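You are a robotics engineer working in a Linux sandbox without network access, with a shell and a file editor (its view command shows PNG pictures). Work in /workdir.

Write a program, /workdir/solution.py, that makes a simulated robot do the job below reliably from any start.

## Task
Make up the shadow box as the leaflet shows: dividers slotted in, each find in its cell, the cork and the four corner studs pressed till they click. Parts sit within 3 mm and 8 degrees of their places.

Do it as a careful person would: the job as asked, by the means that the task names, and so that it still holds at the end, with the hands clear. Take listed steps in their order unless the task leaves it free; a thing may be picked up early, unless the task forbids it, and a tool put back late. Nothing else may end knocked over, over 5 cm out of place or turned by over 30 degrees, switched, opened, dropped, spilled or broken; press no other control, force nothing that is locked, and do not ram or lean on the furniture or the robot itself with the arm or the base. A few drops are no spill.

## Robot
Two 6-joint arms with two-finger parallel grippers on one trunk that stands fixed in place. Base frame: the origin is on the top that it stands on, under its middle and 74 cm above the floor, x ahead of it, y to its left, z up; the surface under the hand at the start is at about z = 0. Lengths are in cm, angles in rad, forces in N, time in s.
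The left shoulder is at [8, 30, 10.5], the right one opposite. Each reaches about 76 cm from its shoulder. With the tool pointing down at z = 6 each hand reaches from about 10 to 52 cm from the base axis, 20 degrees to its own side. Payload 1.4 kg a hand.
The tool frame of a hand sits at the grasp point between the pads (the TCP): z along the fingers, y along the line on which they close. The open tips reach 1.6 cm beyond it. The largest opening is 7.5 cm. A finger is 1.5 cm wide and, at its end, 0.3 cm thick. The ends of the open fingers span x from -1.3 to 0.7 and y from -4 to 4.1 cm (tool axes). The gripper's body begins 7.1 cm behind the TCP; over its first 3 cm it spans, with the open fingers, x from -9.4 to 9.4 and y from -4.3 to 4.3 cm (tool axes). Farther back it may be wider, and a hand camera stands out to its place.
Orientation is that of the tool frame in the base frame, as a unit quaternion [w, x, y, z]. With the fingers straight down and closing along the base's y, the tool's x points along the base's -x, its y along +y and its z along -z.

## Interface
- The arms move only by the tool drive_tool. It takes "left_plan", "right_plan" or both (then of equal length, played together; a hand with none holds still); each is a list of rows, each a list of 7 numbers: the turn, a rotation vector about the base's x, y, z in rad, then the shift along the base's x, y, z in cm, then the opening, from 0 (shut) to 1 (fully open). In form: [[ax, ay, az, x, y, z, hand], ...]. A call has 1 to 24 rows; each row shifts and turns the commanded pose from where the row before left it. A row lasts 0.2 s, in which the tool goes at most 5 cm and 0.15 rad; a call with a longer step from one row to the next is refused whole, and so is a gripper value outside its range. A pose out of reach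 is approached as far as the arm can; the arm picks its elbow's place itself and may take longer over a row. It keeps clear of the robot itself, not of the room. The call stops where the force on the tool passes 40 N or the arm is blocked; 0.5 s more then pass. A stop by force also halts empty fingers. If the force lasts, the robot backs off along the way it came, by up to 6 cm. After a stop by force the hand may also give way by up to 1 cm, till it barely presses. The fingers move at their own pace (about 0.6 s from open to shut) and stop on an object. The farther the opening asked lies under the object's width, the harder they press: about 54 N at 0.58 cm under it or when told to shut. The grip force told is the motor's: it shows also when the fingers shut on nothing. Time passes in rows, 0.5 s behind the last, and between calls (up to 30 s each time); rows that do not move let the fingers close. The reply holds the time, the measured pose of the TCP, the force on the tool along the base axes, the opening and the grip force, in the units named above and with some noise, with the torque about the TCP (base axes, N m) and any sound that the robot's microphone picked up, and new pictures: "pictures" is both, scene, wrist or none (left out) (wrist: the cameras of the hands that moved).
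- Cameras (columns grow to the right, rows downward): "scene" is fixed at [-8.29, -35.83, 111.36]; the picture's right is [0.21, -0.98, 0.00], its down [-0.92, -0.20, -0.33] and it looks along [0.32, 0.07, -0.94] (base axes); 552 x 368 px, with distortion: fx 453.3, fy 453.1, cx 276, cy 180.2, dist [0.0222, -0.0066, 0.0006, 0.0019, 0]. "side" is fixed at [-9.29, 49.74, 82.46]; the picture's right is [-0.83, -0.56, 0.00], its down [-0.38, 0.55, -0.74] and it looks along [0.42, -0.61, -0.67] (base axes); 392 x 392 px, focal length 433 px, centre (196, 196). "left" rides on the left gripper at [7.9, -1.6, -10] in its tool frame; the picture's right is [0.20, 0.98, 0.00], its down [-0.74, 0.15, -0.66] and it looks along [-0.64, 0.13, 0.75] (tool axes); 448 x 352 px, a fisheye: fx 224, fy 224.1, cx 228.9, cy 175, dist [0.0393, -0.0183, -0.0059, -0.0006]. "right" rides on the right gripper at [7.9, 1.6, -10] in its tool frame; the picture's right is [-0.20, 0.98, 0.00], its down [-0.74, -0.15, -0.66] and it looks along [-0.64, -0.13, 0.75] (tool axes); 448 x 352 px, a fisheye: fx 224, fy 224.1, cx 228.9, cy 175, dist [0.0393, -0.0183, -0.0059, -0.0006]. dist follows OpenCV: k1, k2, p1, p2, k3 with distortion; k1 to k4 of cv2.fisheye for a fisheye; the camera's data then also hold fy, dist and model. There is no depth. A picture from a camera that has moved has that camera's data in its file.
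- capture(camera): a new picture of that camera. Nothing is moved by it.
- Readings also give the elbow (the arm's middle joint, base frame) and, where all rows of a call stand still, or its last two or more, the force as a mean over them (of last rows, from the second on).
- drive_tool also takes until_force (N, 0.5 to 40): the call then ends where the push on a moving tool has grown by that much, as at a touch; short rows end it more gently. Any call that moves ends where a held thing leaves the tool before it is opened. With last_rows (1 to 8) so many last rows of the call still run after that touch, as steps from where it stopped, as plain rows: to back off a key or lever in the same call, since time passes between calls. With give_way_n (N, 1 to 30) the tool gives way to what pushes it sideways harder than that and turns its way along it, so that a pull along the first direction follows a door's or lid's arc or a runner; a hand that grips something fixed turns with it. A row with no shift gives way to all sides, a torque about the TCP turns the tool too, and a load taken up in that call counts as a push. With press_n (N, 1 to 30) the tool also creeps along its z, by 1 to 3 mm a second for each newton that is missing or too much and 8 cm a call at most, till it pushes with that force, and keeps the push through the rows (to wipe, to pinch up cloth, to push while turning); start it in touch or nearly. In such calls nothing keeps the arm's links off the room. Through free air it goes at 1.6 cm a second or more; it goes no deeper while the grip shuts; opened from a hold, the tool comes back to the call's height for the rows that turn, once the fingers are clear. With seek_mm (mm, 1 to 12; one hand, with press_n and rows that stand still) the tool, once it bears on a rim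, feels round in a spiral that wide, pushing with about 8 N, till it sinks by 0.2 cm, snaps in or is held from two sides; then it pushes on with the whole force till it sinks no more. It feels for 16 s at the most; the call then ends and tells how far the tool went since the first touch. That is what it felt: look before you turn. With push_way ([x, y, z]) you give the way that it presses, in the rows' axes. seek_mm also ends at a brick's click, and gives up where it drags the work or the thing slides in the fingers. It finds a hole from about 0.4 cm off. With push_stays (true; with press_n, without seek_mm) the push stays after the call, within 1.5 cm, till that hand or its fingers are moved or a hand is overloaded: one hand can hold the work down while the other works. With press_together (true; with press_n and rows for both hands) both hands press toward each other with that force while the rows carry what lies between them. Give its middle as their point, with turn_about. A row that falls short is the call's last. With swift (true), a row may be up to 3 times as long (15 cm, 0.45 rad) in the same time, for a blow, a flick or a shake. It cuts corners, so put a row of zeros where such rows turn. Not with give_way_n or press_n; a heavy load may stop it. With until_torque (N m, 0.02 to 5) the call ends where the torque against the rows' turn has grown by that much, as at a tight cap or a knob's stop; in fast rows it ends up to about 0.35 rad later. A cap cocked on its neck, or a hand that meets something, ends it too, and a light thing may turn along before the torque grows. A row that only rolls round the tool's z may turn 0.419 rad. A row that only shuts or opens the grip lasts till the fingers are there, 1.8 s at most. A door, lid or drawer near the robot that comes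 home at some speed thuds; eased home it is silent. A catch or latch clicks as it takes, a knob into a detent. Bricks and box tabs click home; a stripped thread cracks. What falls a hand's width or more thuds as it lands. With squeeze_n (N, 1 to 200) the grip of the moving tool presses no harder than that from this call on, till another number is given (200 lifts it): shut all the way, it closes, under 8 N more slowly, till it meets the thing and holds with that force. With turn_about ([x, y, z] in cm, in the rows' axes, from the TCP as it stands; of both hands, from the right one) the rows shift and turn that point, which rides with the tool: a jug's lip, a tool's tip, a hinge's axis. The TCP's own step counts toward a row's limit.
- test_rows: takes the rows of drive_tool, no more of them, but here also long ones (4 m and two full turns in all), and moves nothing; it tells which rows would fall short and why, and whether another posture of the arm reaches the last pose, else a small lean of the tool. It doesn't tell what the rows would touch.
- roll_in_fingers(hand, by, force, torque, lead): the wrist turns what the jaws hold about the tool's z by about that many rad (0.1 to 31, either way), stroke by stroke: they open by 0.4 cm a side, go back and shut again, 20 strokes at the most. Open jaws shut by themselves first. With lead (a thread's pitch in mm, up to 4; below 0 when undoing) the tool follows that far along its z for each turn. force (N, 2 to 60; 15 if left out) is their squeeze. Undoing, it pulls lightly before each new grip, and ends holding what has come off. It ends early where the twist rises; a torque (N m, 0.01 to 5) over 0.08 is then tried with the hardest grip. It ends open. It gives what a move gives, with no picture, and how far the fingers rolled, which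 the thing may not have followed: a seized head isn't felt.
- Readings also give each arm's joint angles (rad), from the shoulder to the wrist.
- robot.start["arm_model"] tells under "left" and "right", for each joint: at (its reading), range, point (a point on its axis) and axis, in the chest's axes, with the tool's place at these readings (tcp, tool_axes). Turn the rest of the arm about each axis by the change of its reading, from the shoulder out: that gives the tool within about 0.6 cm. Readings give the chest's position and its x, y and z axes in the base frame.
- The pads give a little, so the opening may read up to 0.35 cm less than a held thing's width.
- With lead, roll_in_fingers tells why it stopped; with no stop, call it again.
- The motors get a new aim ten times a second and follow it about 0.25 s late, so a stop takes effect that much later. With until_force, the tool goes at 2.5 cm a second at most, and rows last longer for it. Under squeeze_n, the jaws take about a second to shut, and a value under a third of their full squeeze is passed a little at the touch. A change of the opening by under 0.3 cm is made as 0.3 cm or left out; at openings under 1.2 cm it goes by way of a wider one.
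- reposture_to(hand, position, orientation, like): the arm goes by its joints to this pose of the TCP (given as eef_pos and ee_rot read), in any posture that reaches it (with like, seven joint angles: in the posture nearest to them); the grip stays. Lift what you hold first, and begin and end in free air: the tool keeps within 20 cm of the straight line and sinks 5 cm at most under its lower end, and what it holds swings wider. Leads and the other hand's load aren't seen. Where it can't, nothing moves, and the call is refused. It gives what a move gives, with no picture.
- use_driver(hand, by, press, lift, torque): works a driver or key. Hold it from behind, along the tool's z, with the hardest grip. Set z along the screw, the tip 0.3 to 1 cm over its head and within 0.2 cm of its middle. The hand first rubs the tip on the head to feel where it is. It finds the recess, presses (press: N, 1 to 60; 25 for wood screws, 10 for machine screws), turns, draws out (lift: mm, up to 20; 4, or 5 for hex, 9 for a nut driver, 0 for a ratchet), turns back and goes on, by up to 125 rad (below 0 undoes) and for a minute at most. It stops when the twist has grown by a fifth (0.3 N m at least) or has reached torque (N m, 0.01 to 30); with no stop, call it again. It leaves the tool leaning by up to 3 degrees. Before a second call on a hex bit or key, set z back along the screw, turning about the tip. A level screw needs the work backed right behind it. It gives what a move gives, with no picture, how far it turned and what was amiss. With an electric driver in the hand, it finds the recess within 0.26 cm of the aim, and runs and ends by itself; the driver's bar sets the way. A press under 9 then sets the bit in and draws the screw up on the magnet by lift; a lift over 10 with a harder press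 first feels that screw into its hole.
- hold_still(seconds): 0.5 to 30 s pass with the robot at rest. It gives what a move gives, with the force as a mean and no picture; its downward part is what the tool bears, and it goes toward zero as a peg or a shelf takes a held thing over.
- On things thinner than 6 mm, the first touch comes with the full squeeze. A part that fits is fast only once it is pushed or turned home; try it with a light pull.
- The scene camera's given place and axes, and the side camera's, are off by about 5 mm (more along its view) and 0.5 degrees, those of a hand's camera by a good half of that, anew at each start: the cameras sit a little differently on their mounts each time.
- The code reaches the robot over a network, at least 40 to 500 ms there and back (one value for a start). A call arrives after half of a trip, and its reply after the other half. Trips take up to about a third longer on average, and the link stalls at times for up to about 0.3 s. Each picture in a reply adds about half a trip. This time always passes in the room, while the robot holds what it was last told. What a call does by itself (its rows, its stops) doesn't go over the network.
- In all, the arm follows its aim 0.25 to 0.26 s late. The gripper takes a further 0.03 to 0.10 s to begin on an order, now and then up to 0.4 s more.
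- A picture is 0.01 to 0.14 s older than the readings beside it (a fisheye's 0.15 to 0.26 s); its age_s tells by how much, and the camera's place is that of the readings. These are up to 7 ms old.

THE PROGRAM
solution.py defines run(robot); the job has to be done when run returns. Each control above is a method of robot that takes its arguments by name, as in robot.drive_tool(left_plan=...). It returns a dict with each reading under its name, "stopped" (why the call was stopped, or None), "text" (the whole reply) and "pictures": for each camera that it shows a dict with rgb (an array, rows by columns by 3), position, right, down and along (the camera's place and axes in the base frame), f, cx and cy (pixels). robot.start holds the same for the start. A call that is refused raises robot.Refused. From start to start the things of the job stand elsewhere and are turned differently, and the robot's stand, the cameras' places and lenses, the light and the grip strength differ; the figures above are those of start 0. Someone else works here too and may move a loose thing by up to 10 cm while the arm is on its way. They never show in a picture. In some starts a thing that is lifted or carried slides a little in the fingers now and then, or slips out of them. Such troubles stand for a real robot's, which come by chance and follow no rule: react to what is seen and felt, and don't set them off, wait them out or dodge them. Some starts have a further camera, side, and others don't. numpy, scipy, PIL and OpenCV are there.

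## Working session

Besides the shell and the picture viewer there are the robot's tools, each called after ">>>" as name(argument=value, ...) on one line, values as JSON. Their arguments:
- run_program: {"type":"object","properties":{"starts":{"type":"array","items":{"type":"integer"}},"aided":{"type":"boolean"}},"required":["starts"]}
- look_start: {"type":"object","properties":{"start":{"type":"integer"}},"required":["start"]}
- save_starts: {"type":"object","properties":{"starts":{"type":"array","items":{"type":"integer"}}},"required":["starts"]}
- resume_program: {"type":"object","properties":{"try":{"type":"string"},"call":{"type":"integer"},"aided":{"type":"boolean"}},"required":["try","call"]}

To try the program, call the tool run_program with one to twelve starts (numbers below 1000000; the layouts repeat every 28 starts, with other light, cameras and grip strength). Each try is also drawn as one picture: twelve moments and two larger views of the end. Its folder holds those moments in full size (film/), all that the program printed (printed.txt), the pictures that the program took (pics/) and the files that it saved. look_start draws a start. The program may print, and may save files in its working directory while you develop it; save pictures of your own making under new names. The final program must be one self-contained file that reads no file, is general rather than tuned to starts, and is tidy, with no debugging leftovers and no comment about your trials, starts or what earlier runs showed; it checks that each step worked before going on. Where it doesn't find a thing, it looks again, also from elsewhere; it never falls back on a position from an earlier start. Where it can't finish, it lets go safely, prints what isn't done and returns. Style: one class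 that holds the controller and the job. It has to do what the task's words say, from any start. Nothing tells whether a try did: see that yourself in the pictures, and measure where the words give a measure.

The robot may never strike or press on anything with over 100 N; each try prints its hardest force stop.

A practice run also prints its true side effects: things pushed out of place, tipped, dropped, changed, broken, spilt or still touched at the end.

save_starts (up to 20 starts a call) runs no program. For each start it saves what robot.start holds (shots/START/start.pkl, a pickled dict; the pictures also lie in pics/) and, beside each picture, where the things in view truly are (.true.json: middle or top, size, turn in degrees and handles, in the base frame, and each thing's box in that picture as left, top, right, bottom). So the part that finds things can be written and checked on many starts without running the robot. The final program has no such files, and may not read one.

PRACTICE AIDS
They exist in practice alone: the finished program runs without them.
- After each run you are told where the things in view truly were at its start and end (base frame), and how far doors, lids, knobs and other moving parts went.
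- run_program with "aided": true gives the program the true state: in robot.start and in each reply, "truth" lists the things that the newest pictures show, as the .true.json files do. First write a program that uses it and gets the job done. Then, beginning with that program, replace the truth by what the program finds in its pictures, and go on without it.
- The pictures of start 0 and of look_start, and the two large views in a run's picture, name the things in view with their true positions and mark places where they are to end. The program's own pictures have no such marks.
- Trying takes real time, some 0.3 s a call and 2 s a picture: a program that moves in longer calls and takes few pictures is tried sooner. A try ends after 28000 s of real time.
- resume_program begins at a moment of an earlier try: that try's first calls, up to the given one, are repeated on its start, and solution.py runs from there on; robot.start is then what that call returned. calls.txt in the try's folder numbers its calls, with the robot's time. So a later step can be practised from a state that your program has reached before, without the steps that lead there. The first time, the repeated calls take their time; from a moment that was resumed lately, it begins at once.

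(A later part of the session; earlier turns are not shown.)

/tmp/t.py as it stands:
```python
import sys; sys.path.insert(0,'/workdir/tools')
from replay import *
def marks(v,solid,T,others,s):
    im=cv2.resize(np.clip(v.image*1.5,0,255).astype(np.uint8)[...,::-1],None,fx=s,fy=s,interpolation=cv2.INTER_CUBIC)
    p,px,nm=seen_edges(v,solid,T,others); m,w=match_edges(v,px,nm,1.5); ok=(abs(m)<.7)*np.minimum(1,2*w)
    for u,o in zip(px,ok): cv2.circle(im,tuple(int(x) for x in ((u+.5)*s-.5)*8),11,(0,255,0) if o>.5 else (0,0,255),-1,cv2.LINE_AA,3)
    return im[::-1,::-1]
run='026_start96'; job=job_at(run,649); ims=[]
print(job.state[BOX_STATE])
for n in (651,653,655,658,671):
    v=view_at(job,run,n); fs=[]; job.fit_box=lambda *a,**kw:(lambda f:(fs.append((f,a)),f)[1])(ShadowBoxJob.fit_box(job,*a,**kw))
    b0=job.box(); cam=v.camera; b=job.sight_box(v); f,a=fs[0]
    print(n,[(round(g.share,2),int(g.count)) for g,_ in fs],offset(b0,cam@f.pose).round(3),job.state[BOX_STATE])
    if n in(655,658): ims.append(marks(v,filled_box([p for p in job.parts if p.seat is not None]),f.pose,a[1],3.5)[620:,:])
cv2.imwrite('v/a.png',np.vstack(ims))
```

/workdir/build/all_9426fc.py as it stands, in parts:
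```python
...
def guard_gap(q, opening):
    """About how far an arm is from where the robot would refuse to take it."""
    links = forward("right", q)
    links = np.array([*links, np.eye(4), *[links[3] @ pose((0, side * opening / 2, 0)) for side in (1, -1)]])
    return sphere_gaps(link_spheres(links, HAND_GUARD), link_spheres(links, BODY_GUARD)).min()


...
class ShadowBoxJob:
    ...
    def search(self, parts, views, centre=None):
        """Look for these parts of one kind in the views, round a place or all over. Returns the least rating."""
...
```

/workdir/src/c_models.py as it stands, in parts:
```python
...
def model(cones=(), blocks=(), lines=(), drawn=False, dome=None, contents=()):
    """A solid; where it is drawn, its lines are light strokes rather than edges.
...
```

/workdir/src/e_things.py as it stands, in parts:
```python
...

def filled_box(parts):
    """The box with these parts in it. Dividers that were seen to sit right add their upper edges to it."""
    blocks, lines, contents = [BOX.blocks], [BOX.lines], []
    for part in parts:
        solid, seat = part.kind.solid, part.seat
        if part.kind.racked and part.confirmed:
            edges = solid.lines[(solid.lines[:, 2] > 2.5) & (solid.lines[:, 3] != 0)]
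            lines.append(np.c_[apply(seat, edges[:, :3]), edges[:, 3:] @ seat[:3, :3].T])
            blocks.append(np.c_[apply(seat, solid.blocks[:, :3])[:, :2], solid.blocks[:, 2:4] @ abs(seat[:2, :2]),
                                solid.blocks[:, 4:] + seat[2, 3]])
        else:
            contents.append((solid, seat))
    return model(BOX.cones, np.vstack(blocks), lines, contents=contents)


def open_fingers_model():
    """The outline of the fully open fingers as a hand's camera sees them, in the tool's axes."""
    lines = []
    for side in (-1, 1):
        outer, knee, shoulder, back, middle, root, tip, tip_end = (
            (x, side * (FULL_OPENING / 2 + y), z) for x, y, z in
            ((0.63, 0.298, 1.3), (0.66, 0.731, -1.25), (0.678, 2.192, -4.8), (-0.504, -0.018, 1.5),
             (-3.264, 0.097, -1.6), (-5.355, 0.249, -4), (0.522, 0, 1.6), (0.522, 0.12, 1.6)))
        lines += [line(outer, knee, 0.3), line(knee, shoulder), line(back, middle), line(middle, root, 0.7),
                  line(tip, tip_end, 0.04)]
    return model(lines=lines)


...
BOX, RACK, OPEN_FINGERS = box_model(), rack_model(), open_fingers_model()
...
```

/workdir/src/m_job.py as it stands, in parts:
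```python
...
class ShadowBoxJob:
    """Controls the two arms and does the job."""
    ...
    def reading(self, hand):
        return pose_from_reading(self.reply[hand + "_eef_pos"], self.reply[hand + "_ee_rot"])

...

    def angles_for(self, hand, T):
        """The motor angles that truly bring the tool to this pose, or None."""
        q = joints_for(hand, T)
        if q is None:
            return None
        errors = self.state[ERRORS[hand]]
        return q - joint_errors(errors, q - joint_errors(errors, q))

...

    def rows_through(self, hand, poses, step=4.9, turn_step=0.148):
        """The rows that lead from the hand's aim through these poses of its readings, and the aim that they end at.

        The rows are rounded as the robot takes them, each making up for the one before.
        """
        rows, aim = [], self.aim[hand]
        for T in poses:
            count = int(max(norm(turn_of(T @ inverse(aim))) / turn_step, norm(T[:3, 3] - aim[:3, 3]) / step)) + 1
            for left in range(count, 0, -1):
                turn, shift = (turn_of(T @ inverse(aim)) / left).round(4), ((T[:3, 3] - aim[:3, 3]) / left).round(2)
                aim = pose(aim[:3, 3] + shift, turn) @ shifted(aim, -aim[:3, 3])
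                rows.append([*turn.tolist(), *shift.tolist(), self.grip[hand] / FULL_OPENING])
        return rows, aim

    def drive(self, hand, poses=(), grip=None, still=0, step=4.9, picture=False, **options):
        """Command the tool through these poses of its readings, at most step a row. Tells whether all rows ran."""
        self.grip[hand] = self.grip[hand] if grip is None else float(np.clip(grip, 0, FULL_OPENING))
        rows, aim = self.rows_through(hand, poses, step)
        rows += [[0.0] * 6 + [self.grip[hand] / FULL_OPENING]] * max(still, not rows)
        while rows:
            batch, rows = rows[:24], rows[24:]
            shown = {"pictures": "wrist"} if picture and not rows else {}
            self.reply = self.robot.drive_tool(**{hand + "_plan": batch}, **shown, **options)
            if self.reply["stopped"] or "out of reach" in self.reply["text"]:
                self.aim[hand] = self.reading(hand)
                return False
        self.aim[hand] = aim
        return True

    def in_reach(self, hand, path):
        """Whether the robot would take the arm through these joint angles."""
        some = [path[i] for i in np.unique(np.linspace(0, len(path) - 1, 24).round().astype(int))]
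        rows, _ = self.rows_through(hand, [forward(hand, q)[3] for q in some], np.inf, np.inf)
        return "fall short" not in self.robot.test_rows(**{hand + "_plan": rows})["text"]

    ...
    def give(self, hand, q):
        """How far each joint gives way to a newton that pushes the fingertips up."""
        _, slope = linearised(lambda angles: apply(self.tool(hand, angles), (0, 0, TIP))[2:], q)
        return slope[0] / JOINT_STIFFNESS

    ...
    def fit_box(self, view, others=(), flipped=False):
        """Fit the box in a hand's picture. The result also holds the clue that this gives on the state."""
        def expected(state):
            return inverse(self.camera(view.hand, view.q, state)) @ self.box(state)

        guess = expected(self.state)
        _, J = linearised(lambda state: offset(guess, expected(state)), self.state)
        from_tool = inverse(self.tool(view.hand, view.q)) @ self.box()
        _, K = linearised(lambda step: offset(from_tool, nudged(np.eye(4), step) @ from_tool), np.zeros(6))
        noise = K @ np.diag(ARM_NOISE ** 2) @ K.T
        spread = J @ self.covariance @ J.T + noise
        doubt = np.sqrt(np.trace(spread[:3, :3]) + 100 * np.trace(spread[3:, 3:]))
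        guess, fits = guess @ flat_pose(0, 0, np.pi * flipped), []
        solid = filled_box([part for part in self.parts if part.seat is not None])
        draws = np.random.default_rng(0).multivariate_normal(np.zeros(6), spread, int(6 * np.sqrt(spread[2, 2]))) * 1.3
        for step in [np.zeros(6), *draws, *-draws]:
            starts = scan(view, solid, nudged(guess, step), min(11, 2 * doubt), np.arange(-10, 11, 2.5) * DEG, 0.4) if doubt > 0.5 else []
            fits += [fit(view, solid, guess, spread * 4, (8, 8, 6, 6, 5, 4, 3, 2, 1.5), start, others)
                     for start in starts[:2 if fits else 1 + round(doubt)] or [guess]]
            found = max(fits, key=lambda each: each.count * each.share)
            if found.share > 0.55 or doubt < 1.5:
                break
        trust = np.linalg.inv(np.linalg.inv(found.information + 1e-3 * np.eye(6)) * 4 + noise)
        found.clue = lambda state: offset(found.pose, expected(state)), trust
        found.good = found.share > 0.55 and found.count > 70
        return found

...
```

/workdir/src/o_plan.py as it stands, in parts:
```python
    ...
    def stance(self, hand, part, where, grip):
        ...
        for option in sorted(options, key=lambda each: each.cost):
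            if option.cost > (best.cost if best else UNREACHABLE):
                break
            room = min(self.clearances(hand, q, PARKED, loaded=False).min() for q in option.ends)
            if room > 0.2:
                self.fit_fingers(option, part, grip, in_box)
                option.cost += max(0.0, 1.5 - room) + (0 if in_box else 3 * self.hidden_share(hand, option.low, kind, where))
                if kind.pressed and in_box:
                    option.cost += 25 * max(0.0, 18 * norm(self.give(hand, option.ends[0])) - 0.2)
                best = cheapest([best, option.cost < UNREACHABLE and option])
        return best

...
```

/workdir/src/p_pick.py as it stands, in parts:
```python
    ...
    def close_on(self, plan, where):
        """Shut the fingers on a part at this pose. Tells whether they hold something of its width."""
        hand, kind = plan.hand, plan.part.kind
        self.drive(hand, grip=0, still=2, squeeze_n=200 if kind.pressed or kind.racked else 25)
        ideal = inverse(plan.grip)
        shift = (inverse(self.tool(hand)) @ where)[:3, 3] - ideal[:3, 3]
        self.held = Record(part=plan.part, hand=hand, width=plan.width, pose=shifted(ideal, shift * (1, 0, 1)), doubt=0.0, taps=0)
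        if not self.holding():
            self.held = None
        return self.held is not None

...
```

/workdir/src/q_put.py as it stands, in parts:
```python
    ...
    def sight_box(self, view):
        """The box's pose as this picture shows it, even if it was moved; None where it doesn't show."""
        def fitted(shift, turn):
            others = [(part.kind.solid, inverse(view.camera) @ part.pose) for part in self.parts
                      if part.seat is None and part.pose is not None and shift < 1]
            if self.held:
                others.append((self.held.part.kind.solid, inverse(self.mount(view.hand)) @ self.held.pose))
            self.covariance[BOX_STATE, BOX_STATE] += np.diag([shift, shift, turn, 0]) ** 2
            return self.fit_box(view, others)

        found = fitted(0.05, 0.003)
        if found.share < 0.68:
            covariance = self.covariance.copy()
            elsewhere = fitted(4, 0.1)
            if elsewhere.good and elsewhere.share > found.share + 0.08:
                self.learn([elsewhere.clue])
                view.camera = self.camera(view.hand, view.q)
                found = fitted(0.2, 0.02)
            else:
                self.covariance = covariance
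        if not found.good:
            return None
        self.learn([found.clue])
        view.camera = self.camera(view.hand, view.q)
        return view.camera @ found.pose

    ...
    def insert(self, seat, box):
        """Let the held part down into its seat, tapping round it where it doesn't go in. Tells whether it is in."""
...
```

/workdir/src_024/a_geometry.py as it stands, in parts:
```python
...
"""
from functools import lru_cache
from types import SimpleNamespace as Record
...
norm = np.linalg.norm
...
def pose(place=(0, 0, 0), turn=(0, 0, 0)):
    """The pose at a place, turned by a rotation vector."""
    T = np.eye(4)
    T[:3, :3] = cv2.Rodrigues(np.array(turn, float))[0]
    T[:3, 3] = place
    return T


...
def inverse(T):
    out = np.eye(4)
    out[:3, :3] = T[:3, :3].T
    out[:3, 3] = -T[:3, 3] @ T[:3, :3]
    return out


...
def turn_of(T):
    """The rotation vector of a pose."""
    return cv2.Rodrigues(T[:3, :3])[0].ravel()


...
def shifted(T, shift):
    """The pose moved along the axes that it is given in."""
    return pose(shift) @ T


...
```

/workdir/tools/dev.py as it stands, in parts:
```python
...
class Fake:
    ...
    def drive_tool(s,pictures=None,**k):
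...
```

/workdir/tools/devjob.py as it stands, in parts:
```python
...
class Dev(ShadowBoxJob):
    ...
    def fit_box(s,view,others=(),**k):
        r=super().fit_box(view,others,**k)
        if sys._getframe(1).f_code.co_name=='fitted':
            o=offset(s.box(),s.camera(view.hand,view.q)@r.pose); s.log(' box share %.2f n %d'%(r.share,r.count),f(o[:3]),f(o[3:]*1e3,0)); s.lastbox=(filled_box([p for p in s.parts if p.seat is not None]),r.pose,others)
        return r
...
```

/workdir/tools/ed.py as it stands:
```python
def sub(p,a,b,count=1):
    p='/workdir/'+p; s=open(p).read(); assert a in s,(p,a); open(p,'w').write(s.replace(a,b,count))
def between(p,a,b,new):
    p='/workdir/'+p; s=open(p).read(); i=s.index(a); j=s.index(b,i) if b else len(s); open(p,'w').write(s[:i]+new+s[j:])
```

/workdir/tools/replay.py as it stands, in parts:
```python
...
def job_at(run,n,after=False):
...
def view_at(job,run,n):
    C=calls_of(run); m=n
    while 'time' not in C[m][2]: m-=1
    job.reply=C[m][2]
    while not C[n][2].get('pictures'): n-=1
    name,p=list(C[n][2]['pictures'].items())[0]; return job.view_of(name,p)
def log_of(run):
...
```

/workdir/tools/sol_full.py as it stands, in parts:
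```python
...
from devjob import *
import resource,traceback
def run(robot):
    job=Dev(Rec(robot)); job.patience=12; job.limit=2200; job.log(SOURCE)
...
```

View /workdir/v/a.png

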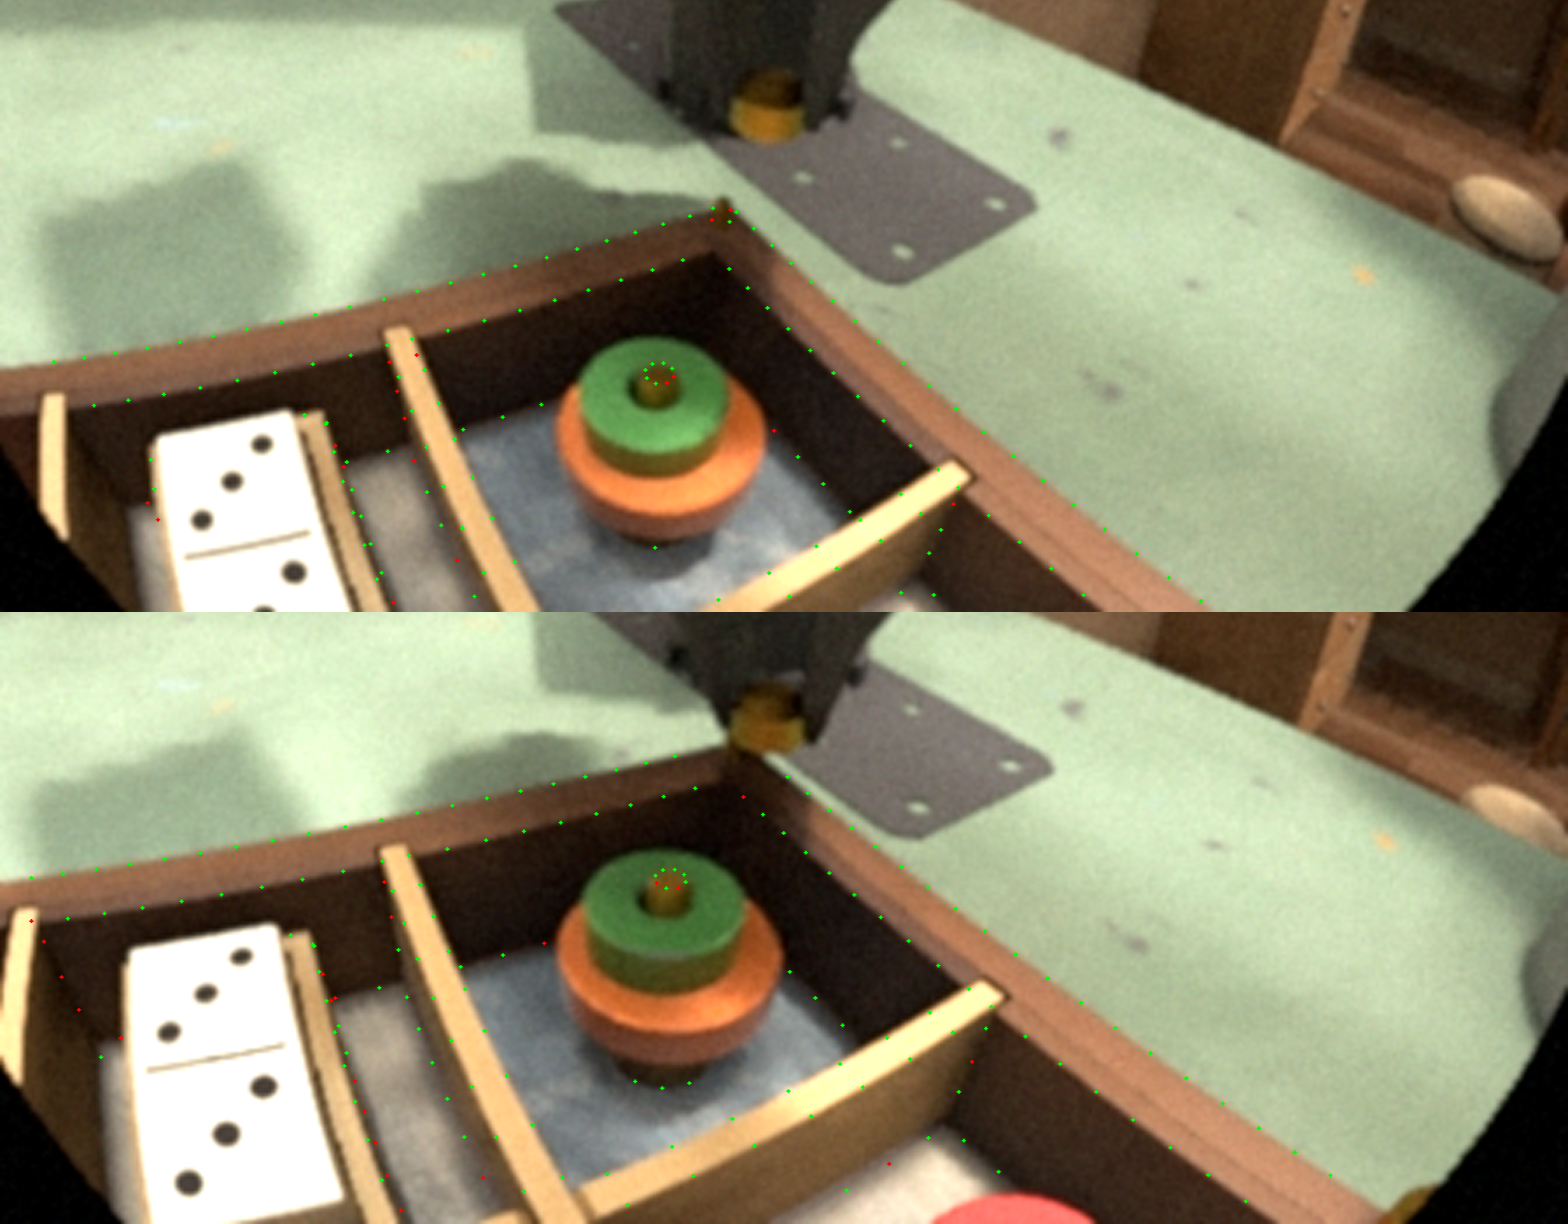

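```bash
cd /workdir; cat >> /tmp/t.py <<'EOF'
print([(p.kind.name,p.confirmed) for p in job.parts[:5]])
ims=[]
for run,c,n in (('026_start110',None,400),('026_start109',None,425)):
    L=log_of(run); c=max(m for m,s,k,h in L if s.startswith('close True') and m<n); job=job_at(run,c+1); print([p.confirmed for p in job.parts[:4]])
    v=view_at(job,run,n); fs=[]; job.fit_box=lambda *a,**kw:(lambda f:(fs.append((f,a)),f)[1])(ShadowBoxJob.fit_box(job,*a,**kw)); job.sight_box(v); f,a=fs[0]
    ims.append(marks(v,filled_box([p for p in job.parts if p.seat is not None]),f.pose,a[1],3.5)[680:,:])
cv2.imwrite('v/a.png',np.vstack(ims))
EOF
python /tmp/t.py | tail -3
```

```text
[('long divider', np.True_), ('short divider', np.True_), ('short divider', np.True_), ('short divider', np.True_), ('bottle', np.True_)]
[np.True_, np.True_, np.True_, np.True_]
[np.True_, np.True_, np.True_, np.True_]
```

View /workdir/v/a.png

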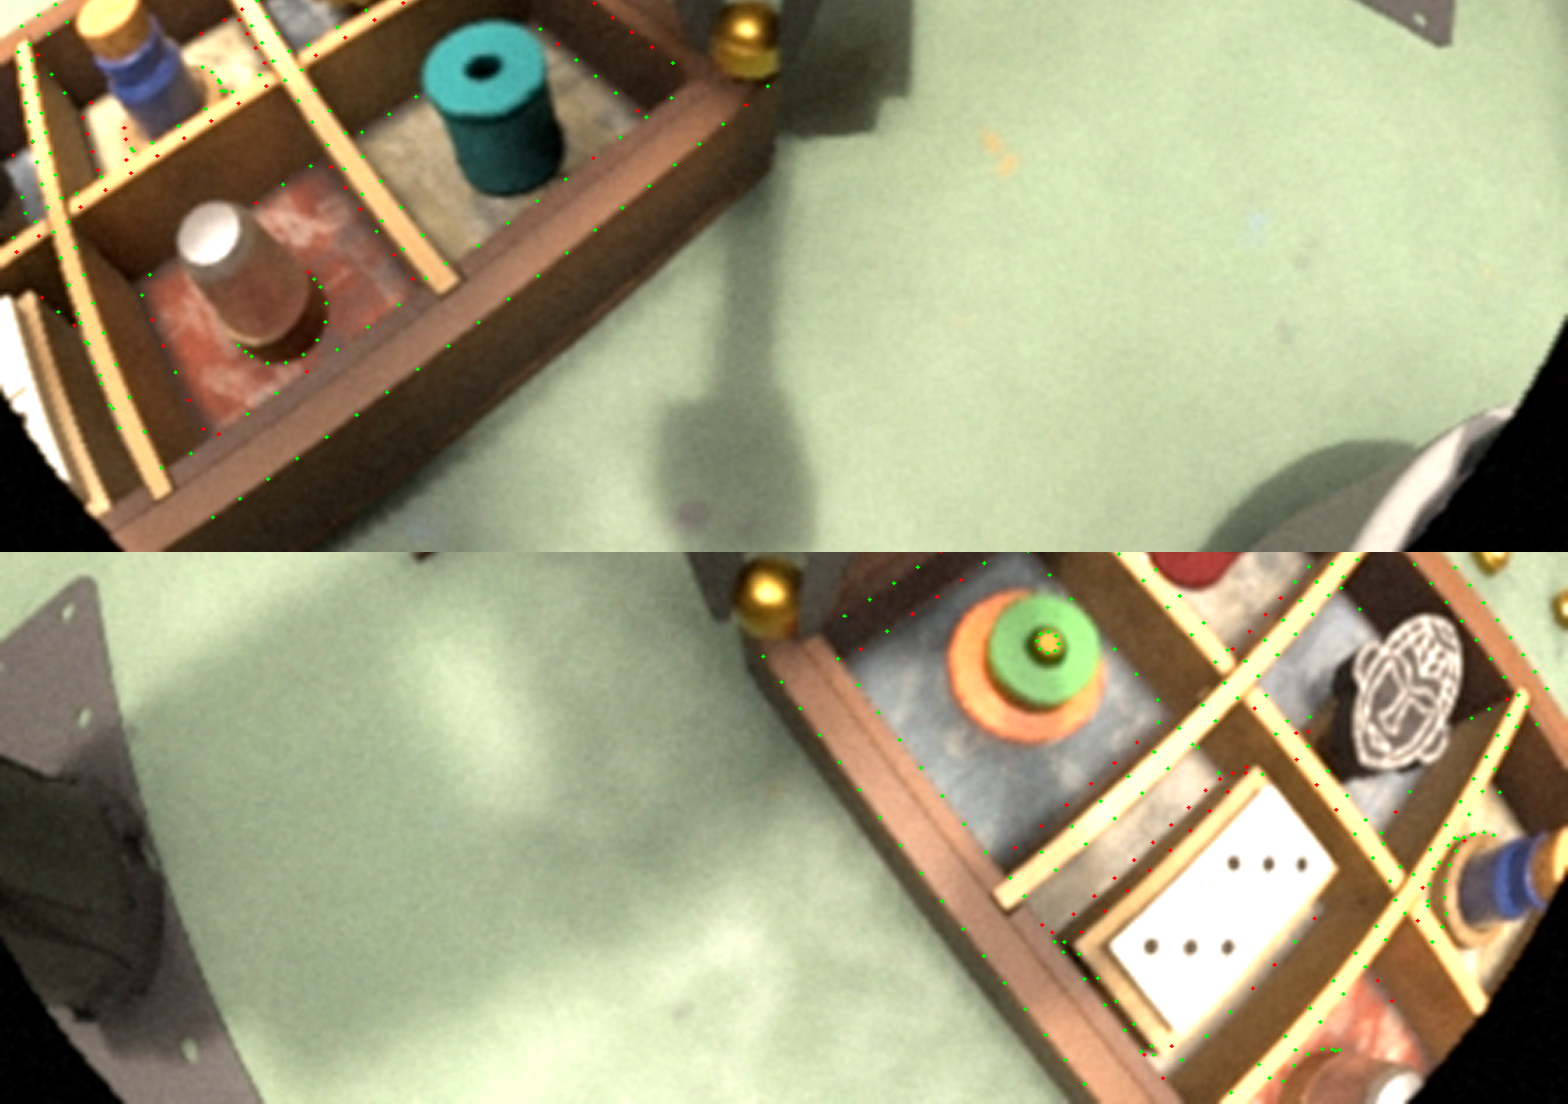

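```bash
cd /workdir; cat > /tmp/e6.py <<'EOF'
import sys; sys.path.insert(0,'/workdir/tools')
from ed import *
between('src/e_things.py','def filled_box(','def open_fingers_model','')
M='src/m_job.py'
sub(M,'''        solid = filled_box([part for part in self.parts if part.seat is not None])
''','''        solid = self.filled_box()
''')
sub(M,'''    def angles_for(''','''    def filled_box(self):
        contents = [(part.kind.solid, part.seat) for part in self.parts if part.seat is not None]
        return model(BOX.cones, BOX.blocks, [BOX.lines], contents=contents)

    def angles_for(''')
sub('tools/devjob.py',"filled_box([p for p in s.parts if p.seat is not None])","s.filled_box()")
Q='src/q_put.py'
sub(Q,'if found.share < 0.68:','if found.share < 0.76:')
sub('src/a_geometry.py','from functools import','import re\nfrom functools import')
between(M,'    def rows_through(','    def in_reach(','''    def rows_through(self, hand, poses, step=4.9, turn_step=0.148):
        """The rows that lead from the hand's aim through these poses of its readings, and its aims before and after each.

        The rows are rounded as the robot takes them, each making up for the one before.
        """
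        rows, aims = [], [self.aim[hand]]
        for T in poses:
            count = int(max(norm(turn_of(T @ inverse(aims[-1]))) / turn_step, norm(T[:3, 3] - aims[-1][:3, 3]) / step)) + 1
            for left in range(count, 0, -1):
                aim = aims[-1]
                turn, shift = (turn_of(T @ inverse(aim)) / left).round(4), ((T[:3, 3] - aim[:3, 3]) / left).round(2)
                rows.append([*turn.tolist(), *shift.tolist(), self.grip[hand] / FULL_OPENING])
                aims.append(pose(aim[:3, 3] + shift, turn) @ shifted(aim, -aim[:3, 3]))
        return rows, aims

    def drive(self, hand, poses=(), grip=None, still=0, step=4.9, picture=False, **options):
        """Command the tool through these poses of its readings, at most step a row. Tells whether all rows ran."""
        self.grip[hand] = self.grip[hand] if grip is None else float(np.clip(grip, 0, FULL_OPENING))
        rows, aims = self.rows_through(hand, poses, step)
        rows += [[0.0] * 6 + [self.grip[hand] / FULL_OPENING]] * max(still, not rows)
        for first in range(0, len(rows), 24):
            shown = {"pictures": "wrist"} if picture and first + 24 >= len(rows) else {}
            self.reply = self.robot.drive_tool(**{hand + "_plan": rows[first:first + 24]}, **shown, **options)
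            if self.held and "snap" in self.reply["text"]:
                self.held.clicked = True
            short = re.search(r"out of reach\\D*(\\d+)", self.reply["text"])
            if self.reply["stopped"] or short:
                by_rows = step < 1 and not self.reply["stopped"]
                self.aim[hand] = aims[:first + int(short[1])][-1] if by_rows else self.reading(hand)
                return False
        self.aim[hand] = aims[-1]
        return True

''')
sub('src/p_pick.py','''        self.held = Record(part=plan.part, hand=hand, width=plan.width, pose=shifted(ideal, shift * (1, 0, 1)), doubt=0.0, taps=0)''',
'''        self.held = Record(part=plan.part, hand=hand, width=plan.width, pose=shifted(ideal, shift * (1, 0, 1)),
                           doubt=0.0, taps=0, clicked=False)''')
sub('src/o_plan.py','''                    option.cost += 25 * max(0.0, 18 * norm(self.give(hand, option.ends[0])) - 0.2)
''','''                    give = self.give(hand, option.ends[0])
                    room = guard_gap(option.ends[0] - 22 * give, grip.width)
                    option.cost += 25 * max(0.0, 18 * norm(give) - 0.2) + 3 * max(0.0, 0.5 - room) ** 2
''')
EOF
python /tmp/e6.py; sed -i 's/filled_box(\[p for p in job.parts if p.seat is not None\])/job.filled_box()/' /tmp/t.py; python /tmp/t.py | head -6; grep -h "heard" runs/02[46]*/log.txt | sed 's/.*heard/heard/' | cut -c1-60 | sort | uniq -c; for s in 107 109; do python tools/sum.py 026 $s >/dev/null; done; tools/lg.sh 026_start107 338 400 150 | grep -v "box share\|settle" | cut -c1-130 | head -36
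```

```text
[ 26.358 -15.488   6.196   0.051]
651 [(np.float32(0.68), 67), (np.float32(0.84), 91), (np.float32(0.84), 92)] [-0.026  0.312  0.074  0.     0.005 -0.009] [ 26.336 -16.12    6.193   0.054]
653 [(np.float32(0.86), 222)] [-0.128  0.441  0.086  0.001  0.001  0.   ] [ 26.255 -15.799   6.196   0.063]
655 [(np.float32(0.92), 101)] [ 0.254 -0.056  0.145 -0.004  0.003  0.006] [ 26.365 -15.831   6.202   0.068]
658 [(np.float32(0.88), 98)] [ 0.145  0.039  0.148 -0.004  0.005 -0.005] [ 26.433 -15.823   6.202   0.068]
671 [(np.float32(0.92), 97)] [ 0.009  0.038  0.028 -0.002  0.004 -0.008] [ 26.434 -15.797   6.199   0.069]
      5 heard: pop']
     93 heard: snap']
#338 t685  held merit 0.86 [-0.00 -0.01 -0.00] [-3 1 1]  
#340 t687  held merit 0.91 [-0.01 0.00 -0.00] [-7 1 0]  miss [0.24 -0.11 0.68] 5
#342 t692  glide lower_to  err [-0.01 -0.03 0.60] F [0 2 6] miss [0.01 0.03 0.15] 1
#342 t692  BLOCKED excess -0.07 miss [0.01 0.03 0.15] 1
#343 t692  held merit 0.92 [0.00 0.00 -0.00] [-4 0 -2]  miss [0.01 0.03 0.20] -2
#347 t700  glide lower_to  err [-0.03 -0.03 0.68] F [2 2 4] miss [0.03 0.02 0.23] 1
#348 t705  WIGGLE insert miss [0.12 -0.04 0.22] 1
#348 t705  BLOCKED excess 0.00 miss [0.12 -0.04 0.22] 1
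#349 t705  held merit 0.87 [-0.00 -0.00 -0.00] [-1 0 1]  miss [-0.00 0.02 0.23] -2
#353 t714  glide lower_to  err [0.03 -0.02 0.69] F [0 0 3] miss [0.04 0.02 0.24] 1
#354 t719  WIGGLE insert miss [0.09 0.05 0.23] -6
#354 t719  BLOCKED excess 0.01 miss [0.09 0.05 0.23] -6
#355 t719  held merit 0.97 [-0.00 0.00 -0.00] [-1 0 -2]  miss [0.19 0.00 0.22] -3
#357 t724  glide lower_to  err [0.00 -0.03 0.64] F [1 2 5] miss [-0.08 0.02 0.19] -3
#358 t729  WIGGLE insert miss [0.01 -0.01 0.21] 0
#358 t729  BLOCKED excess -0.01 miss [0.01 -0.01 0.21] 0
#359 t729  held merit 0.92 [-0.01 -0.00 0.00] [1 0 1]  miss [-0.06 0.04 0.23] 0
#363 t737  glide lower_to  err [-0.00 0.04 0.69] F [2 1 6] miss [0.01 0.01 0.24] 0
#364 t742  WIGGLE insert miss [0.05 0.01 0.24] 0
#364 t742  BLOCKED excess 0.02 miss [0.05 0.01 0.24] 0
#365 t742  held merit 0.97 [0.01 0.00 -0.00] [-0 0 -0]  miss [0.05 -0.02 0.22] -2
#367 t747  glide lower_to  err [0.05 0.12 0.74] F [1 2 6] miss [-0.04 -0.21 0.29] -4
#368 t752  WIGGLE insert miss [0.11 -0.27 0.24] 6
#368 t752  BLOCKED excess 0.02 miss [0.11 -0.27 0.24] 6
#369 t752  held merit 0.89 [0.00 -0.00 -0.00] [-1 0 1]  miss [0.00 -0.23 0.28] 7
#371 t756  glide lower_to  err [0.02 0.04 0.77] F [1 1 8] miss [0.14 -0.05 0.32] -1
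#372 t761  WIGGLE insert miss [0.18 -0.10 0.34] -3
#372 t761  BLOCKED excess 0.12 miss [0.18 -0.10 0.34] -3
#373 t761  held merit 0.89 [-0.01 0.00 0.00] [-0 1 1]  miss [0.29 -0.19 0.28] -1
#375 t766  glide lower_to  err [-0.04 0.01 0.62] F [0 2 3] miss [-0.09 -0.01 0.17] -1
#376 t771  WIGGLE insert miss [-0.08 -0.01 0.18] 3
#377 t772  glide work_in 3 err [-0.08 -0.01 0.58] F [0 0 6] miss [-0.06 -0.01 0.13] 1
#378 t773  glide ease  err [-0.05 -0.01 0.10] F [-1 1 2] miss [-0.00 -0.00 0.23] 1
#379 t773  held merit 0.91 [-0.00 -0.00 0.00] [1 0 -1]  miss [-0.06 0.04 0.22] 1
#379 t773 insert True miss [-0.06 0.04 0.22] 1
#380 t775  glide ease  err [-0.02 0.02 0.00] F [0 -1 1] 
```

```bash
cd /workdir; wc -l src/*.py; cat src/q_put.py
```

```text
   105 src/a_geometry.py
   128 src/b_arm.py
   107 src/c_models.py
   146 src/d_vision.py
   226 src/e_things.py
   194 src/f_search.py
   449 src/m_job.py
    99 src/n_find.py
   126 src/o_plan.py
   138 src/p_pick.py
   252 src/q_put.py
   102 src/r_work.py
  2072 total

    # ---- putting in

    def match_held(self, view, spread, steps):
        """The held part's best fit in a picture, starting from each [shift, turn] about the spot where it is pinched."""
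        held, kind = self.held, self.held.part.kind
        eye = inverse(self.mount(held.hand))
        expected, tool = eye @ held.pose, inverse(held.pose)
        brightness = np.median(sample(view.image, project(view.lens, apply(expected, kind.face))[None]))
        bare = Record(image=view.image * np.float32(np.clip(60 / (brightness + 1), 1, 3)), tones=view.tones, lens=view.lens,
                      clear=np.full_like(view.clear, 255))
        fingers = [(fingers_model(held.width - 0.1), eye)]
        pinch = flat_pose(*apply(tool, (0, 0, 1))[:2], np.arctan2(-tool[0, 1], tool[1, 1]), kind.band[1] - 0.4)

        def moved(step):
            return nudged(pinch, step) @ inverse(pinch)

        _, J = linearised(lambda step: offset(np.eye(4), moved(step)), np.zeros(6))
        spread = J @ np.diag(np.array(spread) ** 2) @ J.T
        fits = [fit(bare, kind.solid, expected, spread, (2.5, 2, 1.5, 1.5), expected @ moved(step), fingers) for step in steps]
        for found in fits:
            found.shift = norm(offset(expected @ pinch, found.pose @ pinch)[:3])
            found.merit = found.share * (0.4 + 0.6 * looks_like(kind, bare, found.pose)) - 0.1 * found.shift
        return max(fits, key=lambda each: each.merit)

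    def fit_held(self, view):
        """Correct the held part's pose in the tool's axes by a picture, also where it has slid in the fingers."""
        held, kind = self.held, self.held.part.kind
        yaw = 0.01 if kind.period == np.pi else 0.04 if kind.period else 1e-4
        found = self.match_held(view, [0.2, 0.03, 0.01, 0.006, 0.012, yaw], [(x, 0, 0, 0, 0, 0) for x in np.linspace(-0.5, 0.5, 9)])
        if found.shift > 0.22 or found.merit < 0.6:
            steps = [(x, 0, z, 0, pitch / max(1, kind.radius), 0)
                     for x in np.linspace(-0.9, 0.9, 7) for z in (0.3, 0.1, -0.1, -0.35, -0.6) for pitch in (-0.3, 0, 0.3)]
            slid = self.match_held(view, [0.4, 0.03, 0.3, 0.01, 0.15, yaw], steps)
            if slid.merit > max(0.6, found.merit + (0.15 if found.shift < 0.22 else -0.05)) and max(slid.shift, found.shift) > 0.22:
                found, held.doubt = slid, 0.3
        if found.merit > min(0.6, 0.35 + found.shift / 3):
            held.pose = self.mount(held.hand) @ found.pose
            if kind.pressed and found.shift > 0.6:
                held.taps = len(TAPS)  # too near the pads' edge to be pressed; it has to be taken anew

    def sight_box(self, view):
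        """The box's pose as this picture shows it, even if it was moved; None where it doesn't show."""
        def fitted(shift, turn):
            others = [(part.kind.solid, inverse(view.camera) @ part.pose) for part in self.parts
                      if part.seat is None and part.pose is not None and shift < 1]
            if self.held:
                others.append((self.held.part.kind.solid, inverse(self.mount(view.hand)) @ self.held.pose))
            self.covariance[BOX_STATE, BOX_STATE] += np.diag([shift, shift, turn, 0]) ** 2
            return self.fit_box(view, others)

        found = fitted(0.05, 0.003)
        if found.share < 0.76:
            covariance = self.covariance.copy()
            elsewhere = fitted(4, 0.1)
            if elsewhere.good and elsewhere.share > found.share + 0.08:
                self.learn([elsewhere.clue])
                view.camera = self.camera(view.hand, view.q)
                found = fitted(0.2, 0.02)
            else:
                self.covariance = covariance
        if not found.good:
            return None
        self.learn([found.clue])
        view.camera = self.camera(view.hand, view.q)
        return view.camera @ found.pose

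    def find_box_again(self, hand):
        """Look for the box from other places. Tells whether it was found."""
        for q in self.box_views(hand, 4):
            view = self.look_from(hand, q)
            if view and self.sight_box(view) is not None:
                return True
        return False

    def stance_with_load(self, where):
        """The best way for the hand to stand with the held part at this pose, or None."""
        return self.stance(self.held.hand, self.held.part, where, Record(width=self.held.width, pose=inverse(self.held.pose)))

    def deliver(self, goal):
        """Carry the held part to its goal in the box, put it in and let go. Tells whether it is in."""
        held, hand = self.held, self.held.hand
        for _ in range(8):
            expected = self.box()
            stance = self.stance_with_load(expected @ goal) if self.holding() and held.taps < len(TAPS) else None
            if stance is None:
                return False
            seat = goal @ stance.spin
            view = self.hover(hand, stance)
            if view is None or not self.holding():
                continue
            box = self.sight_box(view)
            if box is None and not self.find_box_again(hand):
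                return False
            if box is not None and norm(offset(expected @ seat, self.box() @ seat)[:2]) < 1.5:
                self.fit_held(view)
                if self.insert(seat, box):
                    self.let_go(stance.opening)
                    held.part.seat = goal
                    return True
                self.ease(hand)
                self.rise(hand)
                if norm(offset(expected, self.box())[:2]) > 1.5:
                    held.taps = 0
                elif not held.part.kind.racked:
                    return False
                if held.part.kind.racked:
                    self.square_up()
        return False

    def insert(self, seat, box):
        """Let the held part down into its seat, tapping round it where it doesn't go in. Tells whether it is in."""
        held, hand, kind = self.held, self.held.hand, self.held.part.kind
        depth, lever = kind.entry - seat[2, 3], kind.radius * kind.racked
        along = yaw_of(self.tool(hand))

        def tool_at(height, aside=(0, 0)):
            return shifted(box @ seat, apply(flat_pose(0, 0, along), (*aside, height))) @ inverse(held.pose)

        def miss():
            return offset(box @ seat, self.tool(hand) @ held.pose)

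        def lower_to(height, aside):
            return self.glide(hand, tool_at(max(height - held.doubt, -0.45), aside), step=0.3, still=1)

        def look_closely():
            """Measure the box and the part anew. Returns how much that changes the tool's goal."""
            nonlocal box
            view, before = self.look(hand), tool_at(0)
            box = self.sight_box(view)
            if box is None or not self.holding():
                return np.inf
            self.fit_held(view)
            return norm(offset(before, tool_at(0))[:3])

        def work_in(aside, enough):
            """Push the part down till it stops, and wiggle it where that is too soon. Tells whether it got low enough."""
            for push in (3, 5, 7):
                before = np.inf
                while 0.05 < miss()[2] < before - 0.45:
                    before = miss()[2]
                    if not self.glide(hand, tool_at(max(before - 0.8, -0.45), aside), push, step=0.5, still=1):
                        return False
                if miss()[2] > enough and push < 7:
                    self.wiggle(0.3)
                if miss()[2] < enough:
                    return True
            return False

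        for _ in range(3):
            change = look_closely() if self.settle(hand, tool_at(depth + 0.45 + held.doubt), 0.3, lever) else np.inf
            if change > 1.5:
                return False
            if change < 0.3:
                break
        entered = depth - min(0.33 if kind.racked else 0.28 if kind.pressed else 0.15, depth / 2)
        while held.taps < len(TAPS):
            aside, slack, went_in = TAPS[held.taps], 0.015 * held.taps, False
            held.taps += 1
            if not (self.settle(hand, tool_at(depth + 0.3 + held.doubt, aside), kind.play, lever) and lower_to(depth - 0.75, aside)):
                return False
            if kind.racked and (miss()[2] > depth - 0.55 or self.reply[hand + "_force"][2] > 3):
                lower_to(depth - 0.4, aside)
                self.wiggle(0.25 + slack)
                lower_to(depth - 0.75, aside)
            elif slack and miss()[2] > entered:
                self.wiggle(0.25 + slack)
            if miss()[2] > entered + slack:
                self.bear_on(miss()[2] - depth)
            else:
                went_in = self.press(hand, tool_at(-0.2, aside)) if kind.pressed else work_in(aside, 0.2 + slack + held.doubt)
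                if kind.racked or (went_in and depth > 0.3):
                    return went_in
                self.ease(hand)
            if look_closely() > 1.5:
                return False
            if went_in and norm(miss()[:2]) < 0.14 + slack:
                return True
        return False

    def wiggle(self, radius):
        """Circle the held part round where it is aimed at, and turn it to and fro unless it is round."""
        hand, twist = self.held.hand, 0.06 * radius * (self.held.part.kind.period > 1)
        centre, place = self.aim[hand], pose(self.aim[hand][:3, 3])
        circling = [place @ flat_pose(radius * np.cos(angle), radius * np.sin(angle), twist * np.sin(1.5 * angle)) @ inverse(place) @ centre
                    for angle in np.linspace(0, 4 * np.pi, 19)]
        self.drive(hand, [*circling, centre], still=1)

    def bear_on(self, excess):
        """Correct a slid part's pose along the camera's line of sight, as it touches what it seems to lie above by excess."""
        held = self.held
        if abs(excess) < 3 * held.doubt:
            sight = (inverse(held.pose) @ self.mount(held.hand))[:3, 3]
            held.pose, held.doubt = held.pose @ pose(-excess * sight / sight[2]), 0.0

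    def press(self, hand, T):
        """Press toward a pose of the tool, harder and harder. Tells whether something clicked."""
        for push in (6, 12, 18, 21.5, 25, 29):
            moved = self.glide(hand, T, push, step=0.6, still=1)
            if "snap" in self.reply["text"] or not moved:
                break
        return "snap" in self.reply["text"]

    def ease(self, hand):
        """Take back the push on the tool."""
        self.glide(hand, self.tool(hand), step=1.5)

    def let_go(self, opening):
        """Ease the push, open the fingers and leave upward. Returns where the part was left."""
        hand = self.held.hand
        self.ease(hand)
        where = self.tool(hand) @ self.held.pose
        self.drive(hand, grip=opening, still=1)
        self.held = None
        self.rise(hand, step=1.0, still=1, picture=True)
        return where

    def over_table(self, target=None):
        """Take the held part over the target, then over one free spot after another. Yields its pose there, the stance and a view."""
        held, hand = self.held, self.held.hand
        spots, here = self.free_spots(held.part), self.tool(hand) @ held.pose
        strain = (norm(spots - SHOULDER[hand][:2], axis=1) - 33) ** 2 / 4 + norm(spots - here[:2, 3], axis=1)
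        turns = np.arange(0, held.part.kind.period + 0.01, np.pi / 4)
        for where in [target] * (target is not None) + [flat_pose(*spots[i], yaw) for i in np.argsort(strain)[:40:2] for yaw in turns]:
            stance = self.stance_with_load(where)
            view = stance and self.hover(hand, stance)
            if not self.holding():
                return
            if view:
                yield where @ stance.spin, stance, view

    def square_up(self):
        """Press the held divider on the table: it pivots in the fingers when one end catches, and this turns it back."""
        hand = self.held.hand
        for where, _, _ in self.over_table():
            T = where @ inverse(self.held.pose)
            pressed = self.settle(hand, raised(T, 2.0), 0.3) and self.glide(hand, T, 13, step=0.4, still=2)
            self.ease(hand)
            self.rise(hand)
            if pressed:
                return

    def set_down(self, target=None):
        """Set the held part down on the table, at the target or else at a free spot. Tells whether it stands there."""
        held, hand = self.held, self.held.hand
        for where, stance, view in self.over_table(target):
            self.fit_held(view)
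            if self.feel_table(hand, where @ inverse(held.pose)) is not None:
                held.part.pose = levelled(self.let_go(stance.opening))
                return True
            self.rise(hand)
        return False
```

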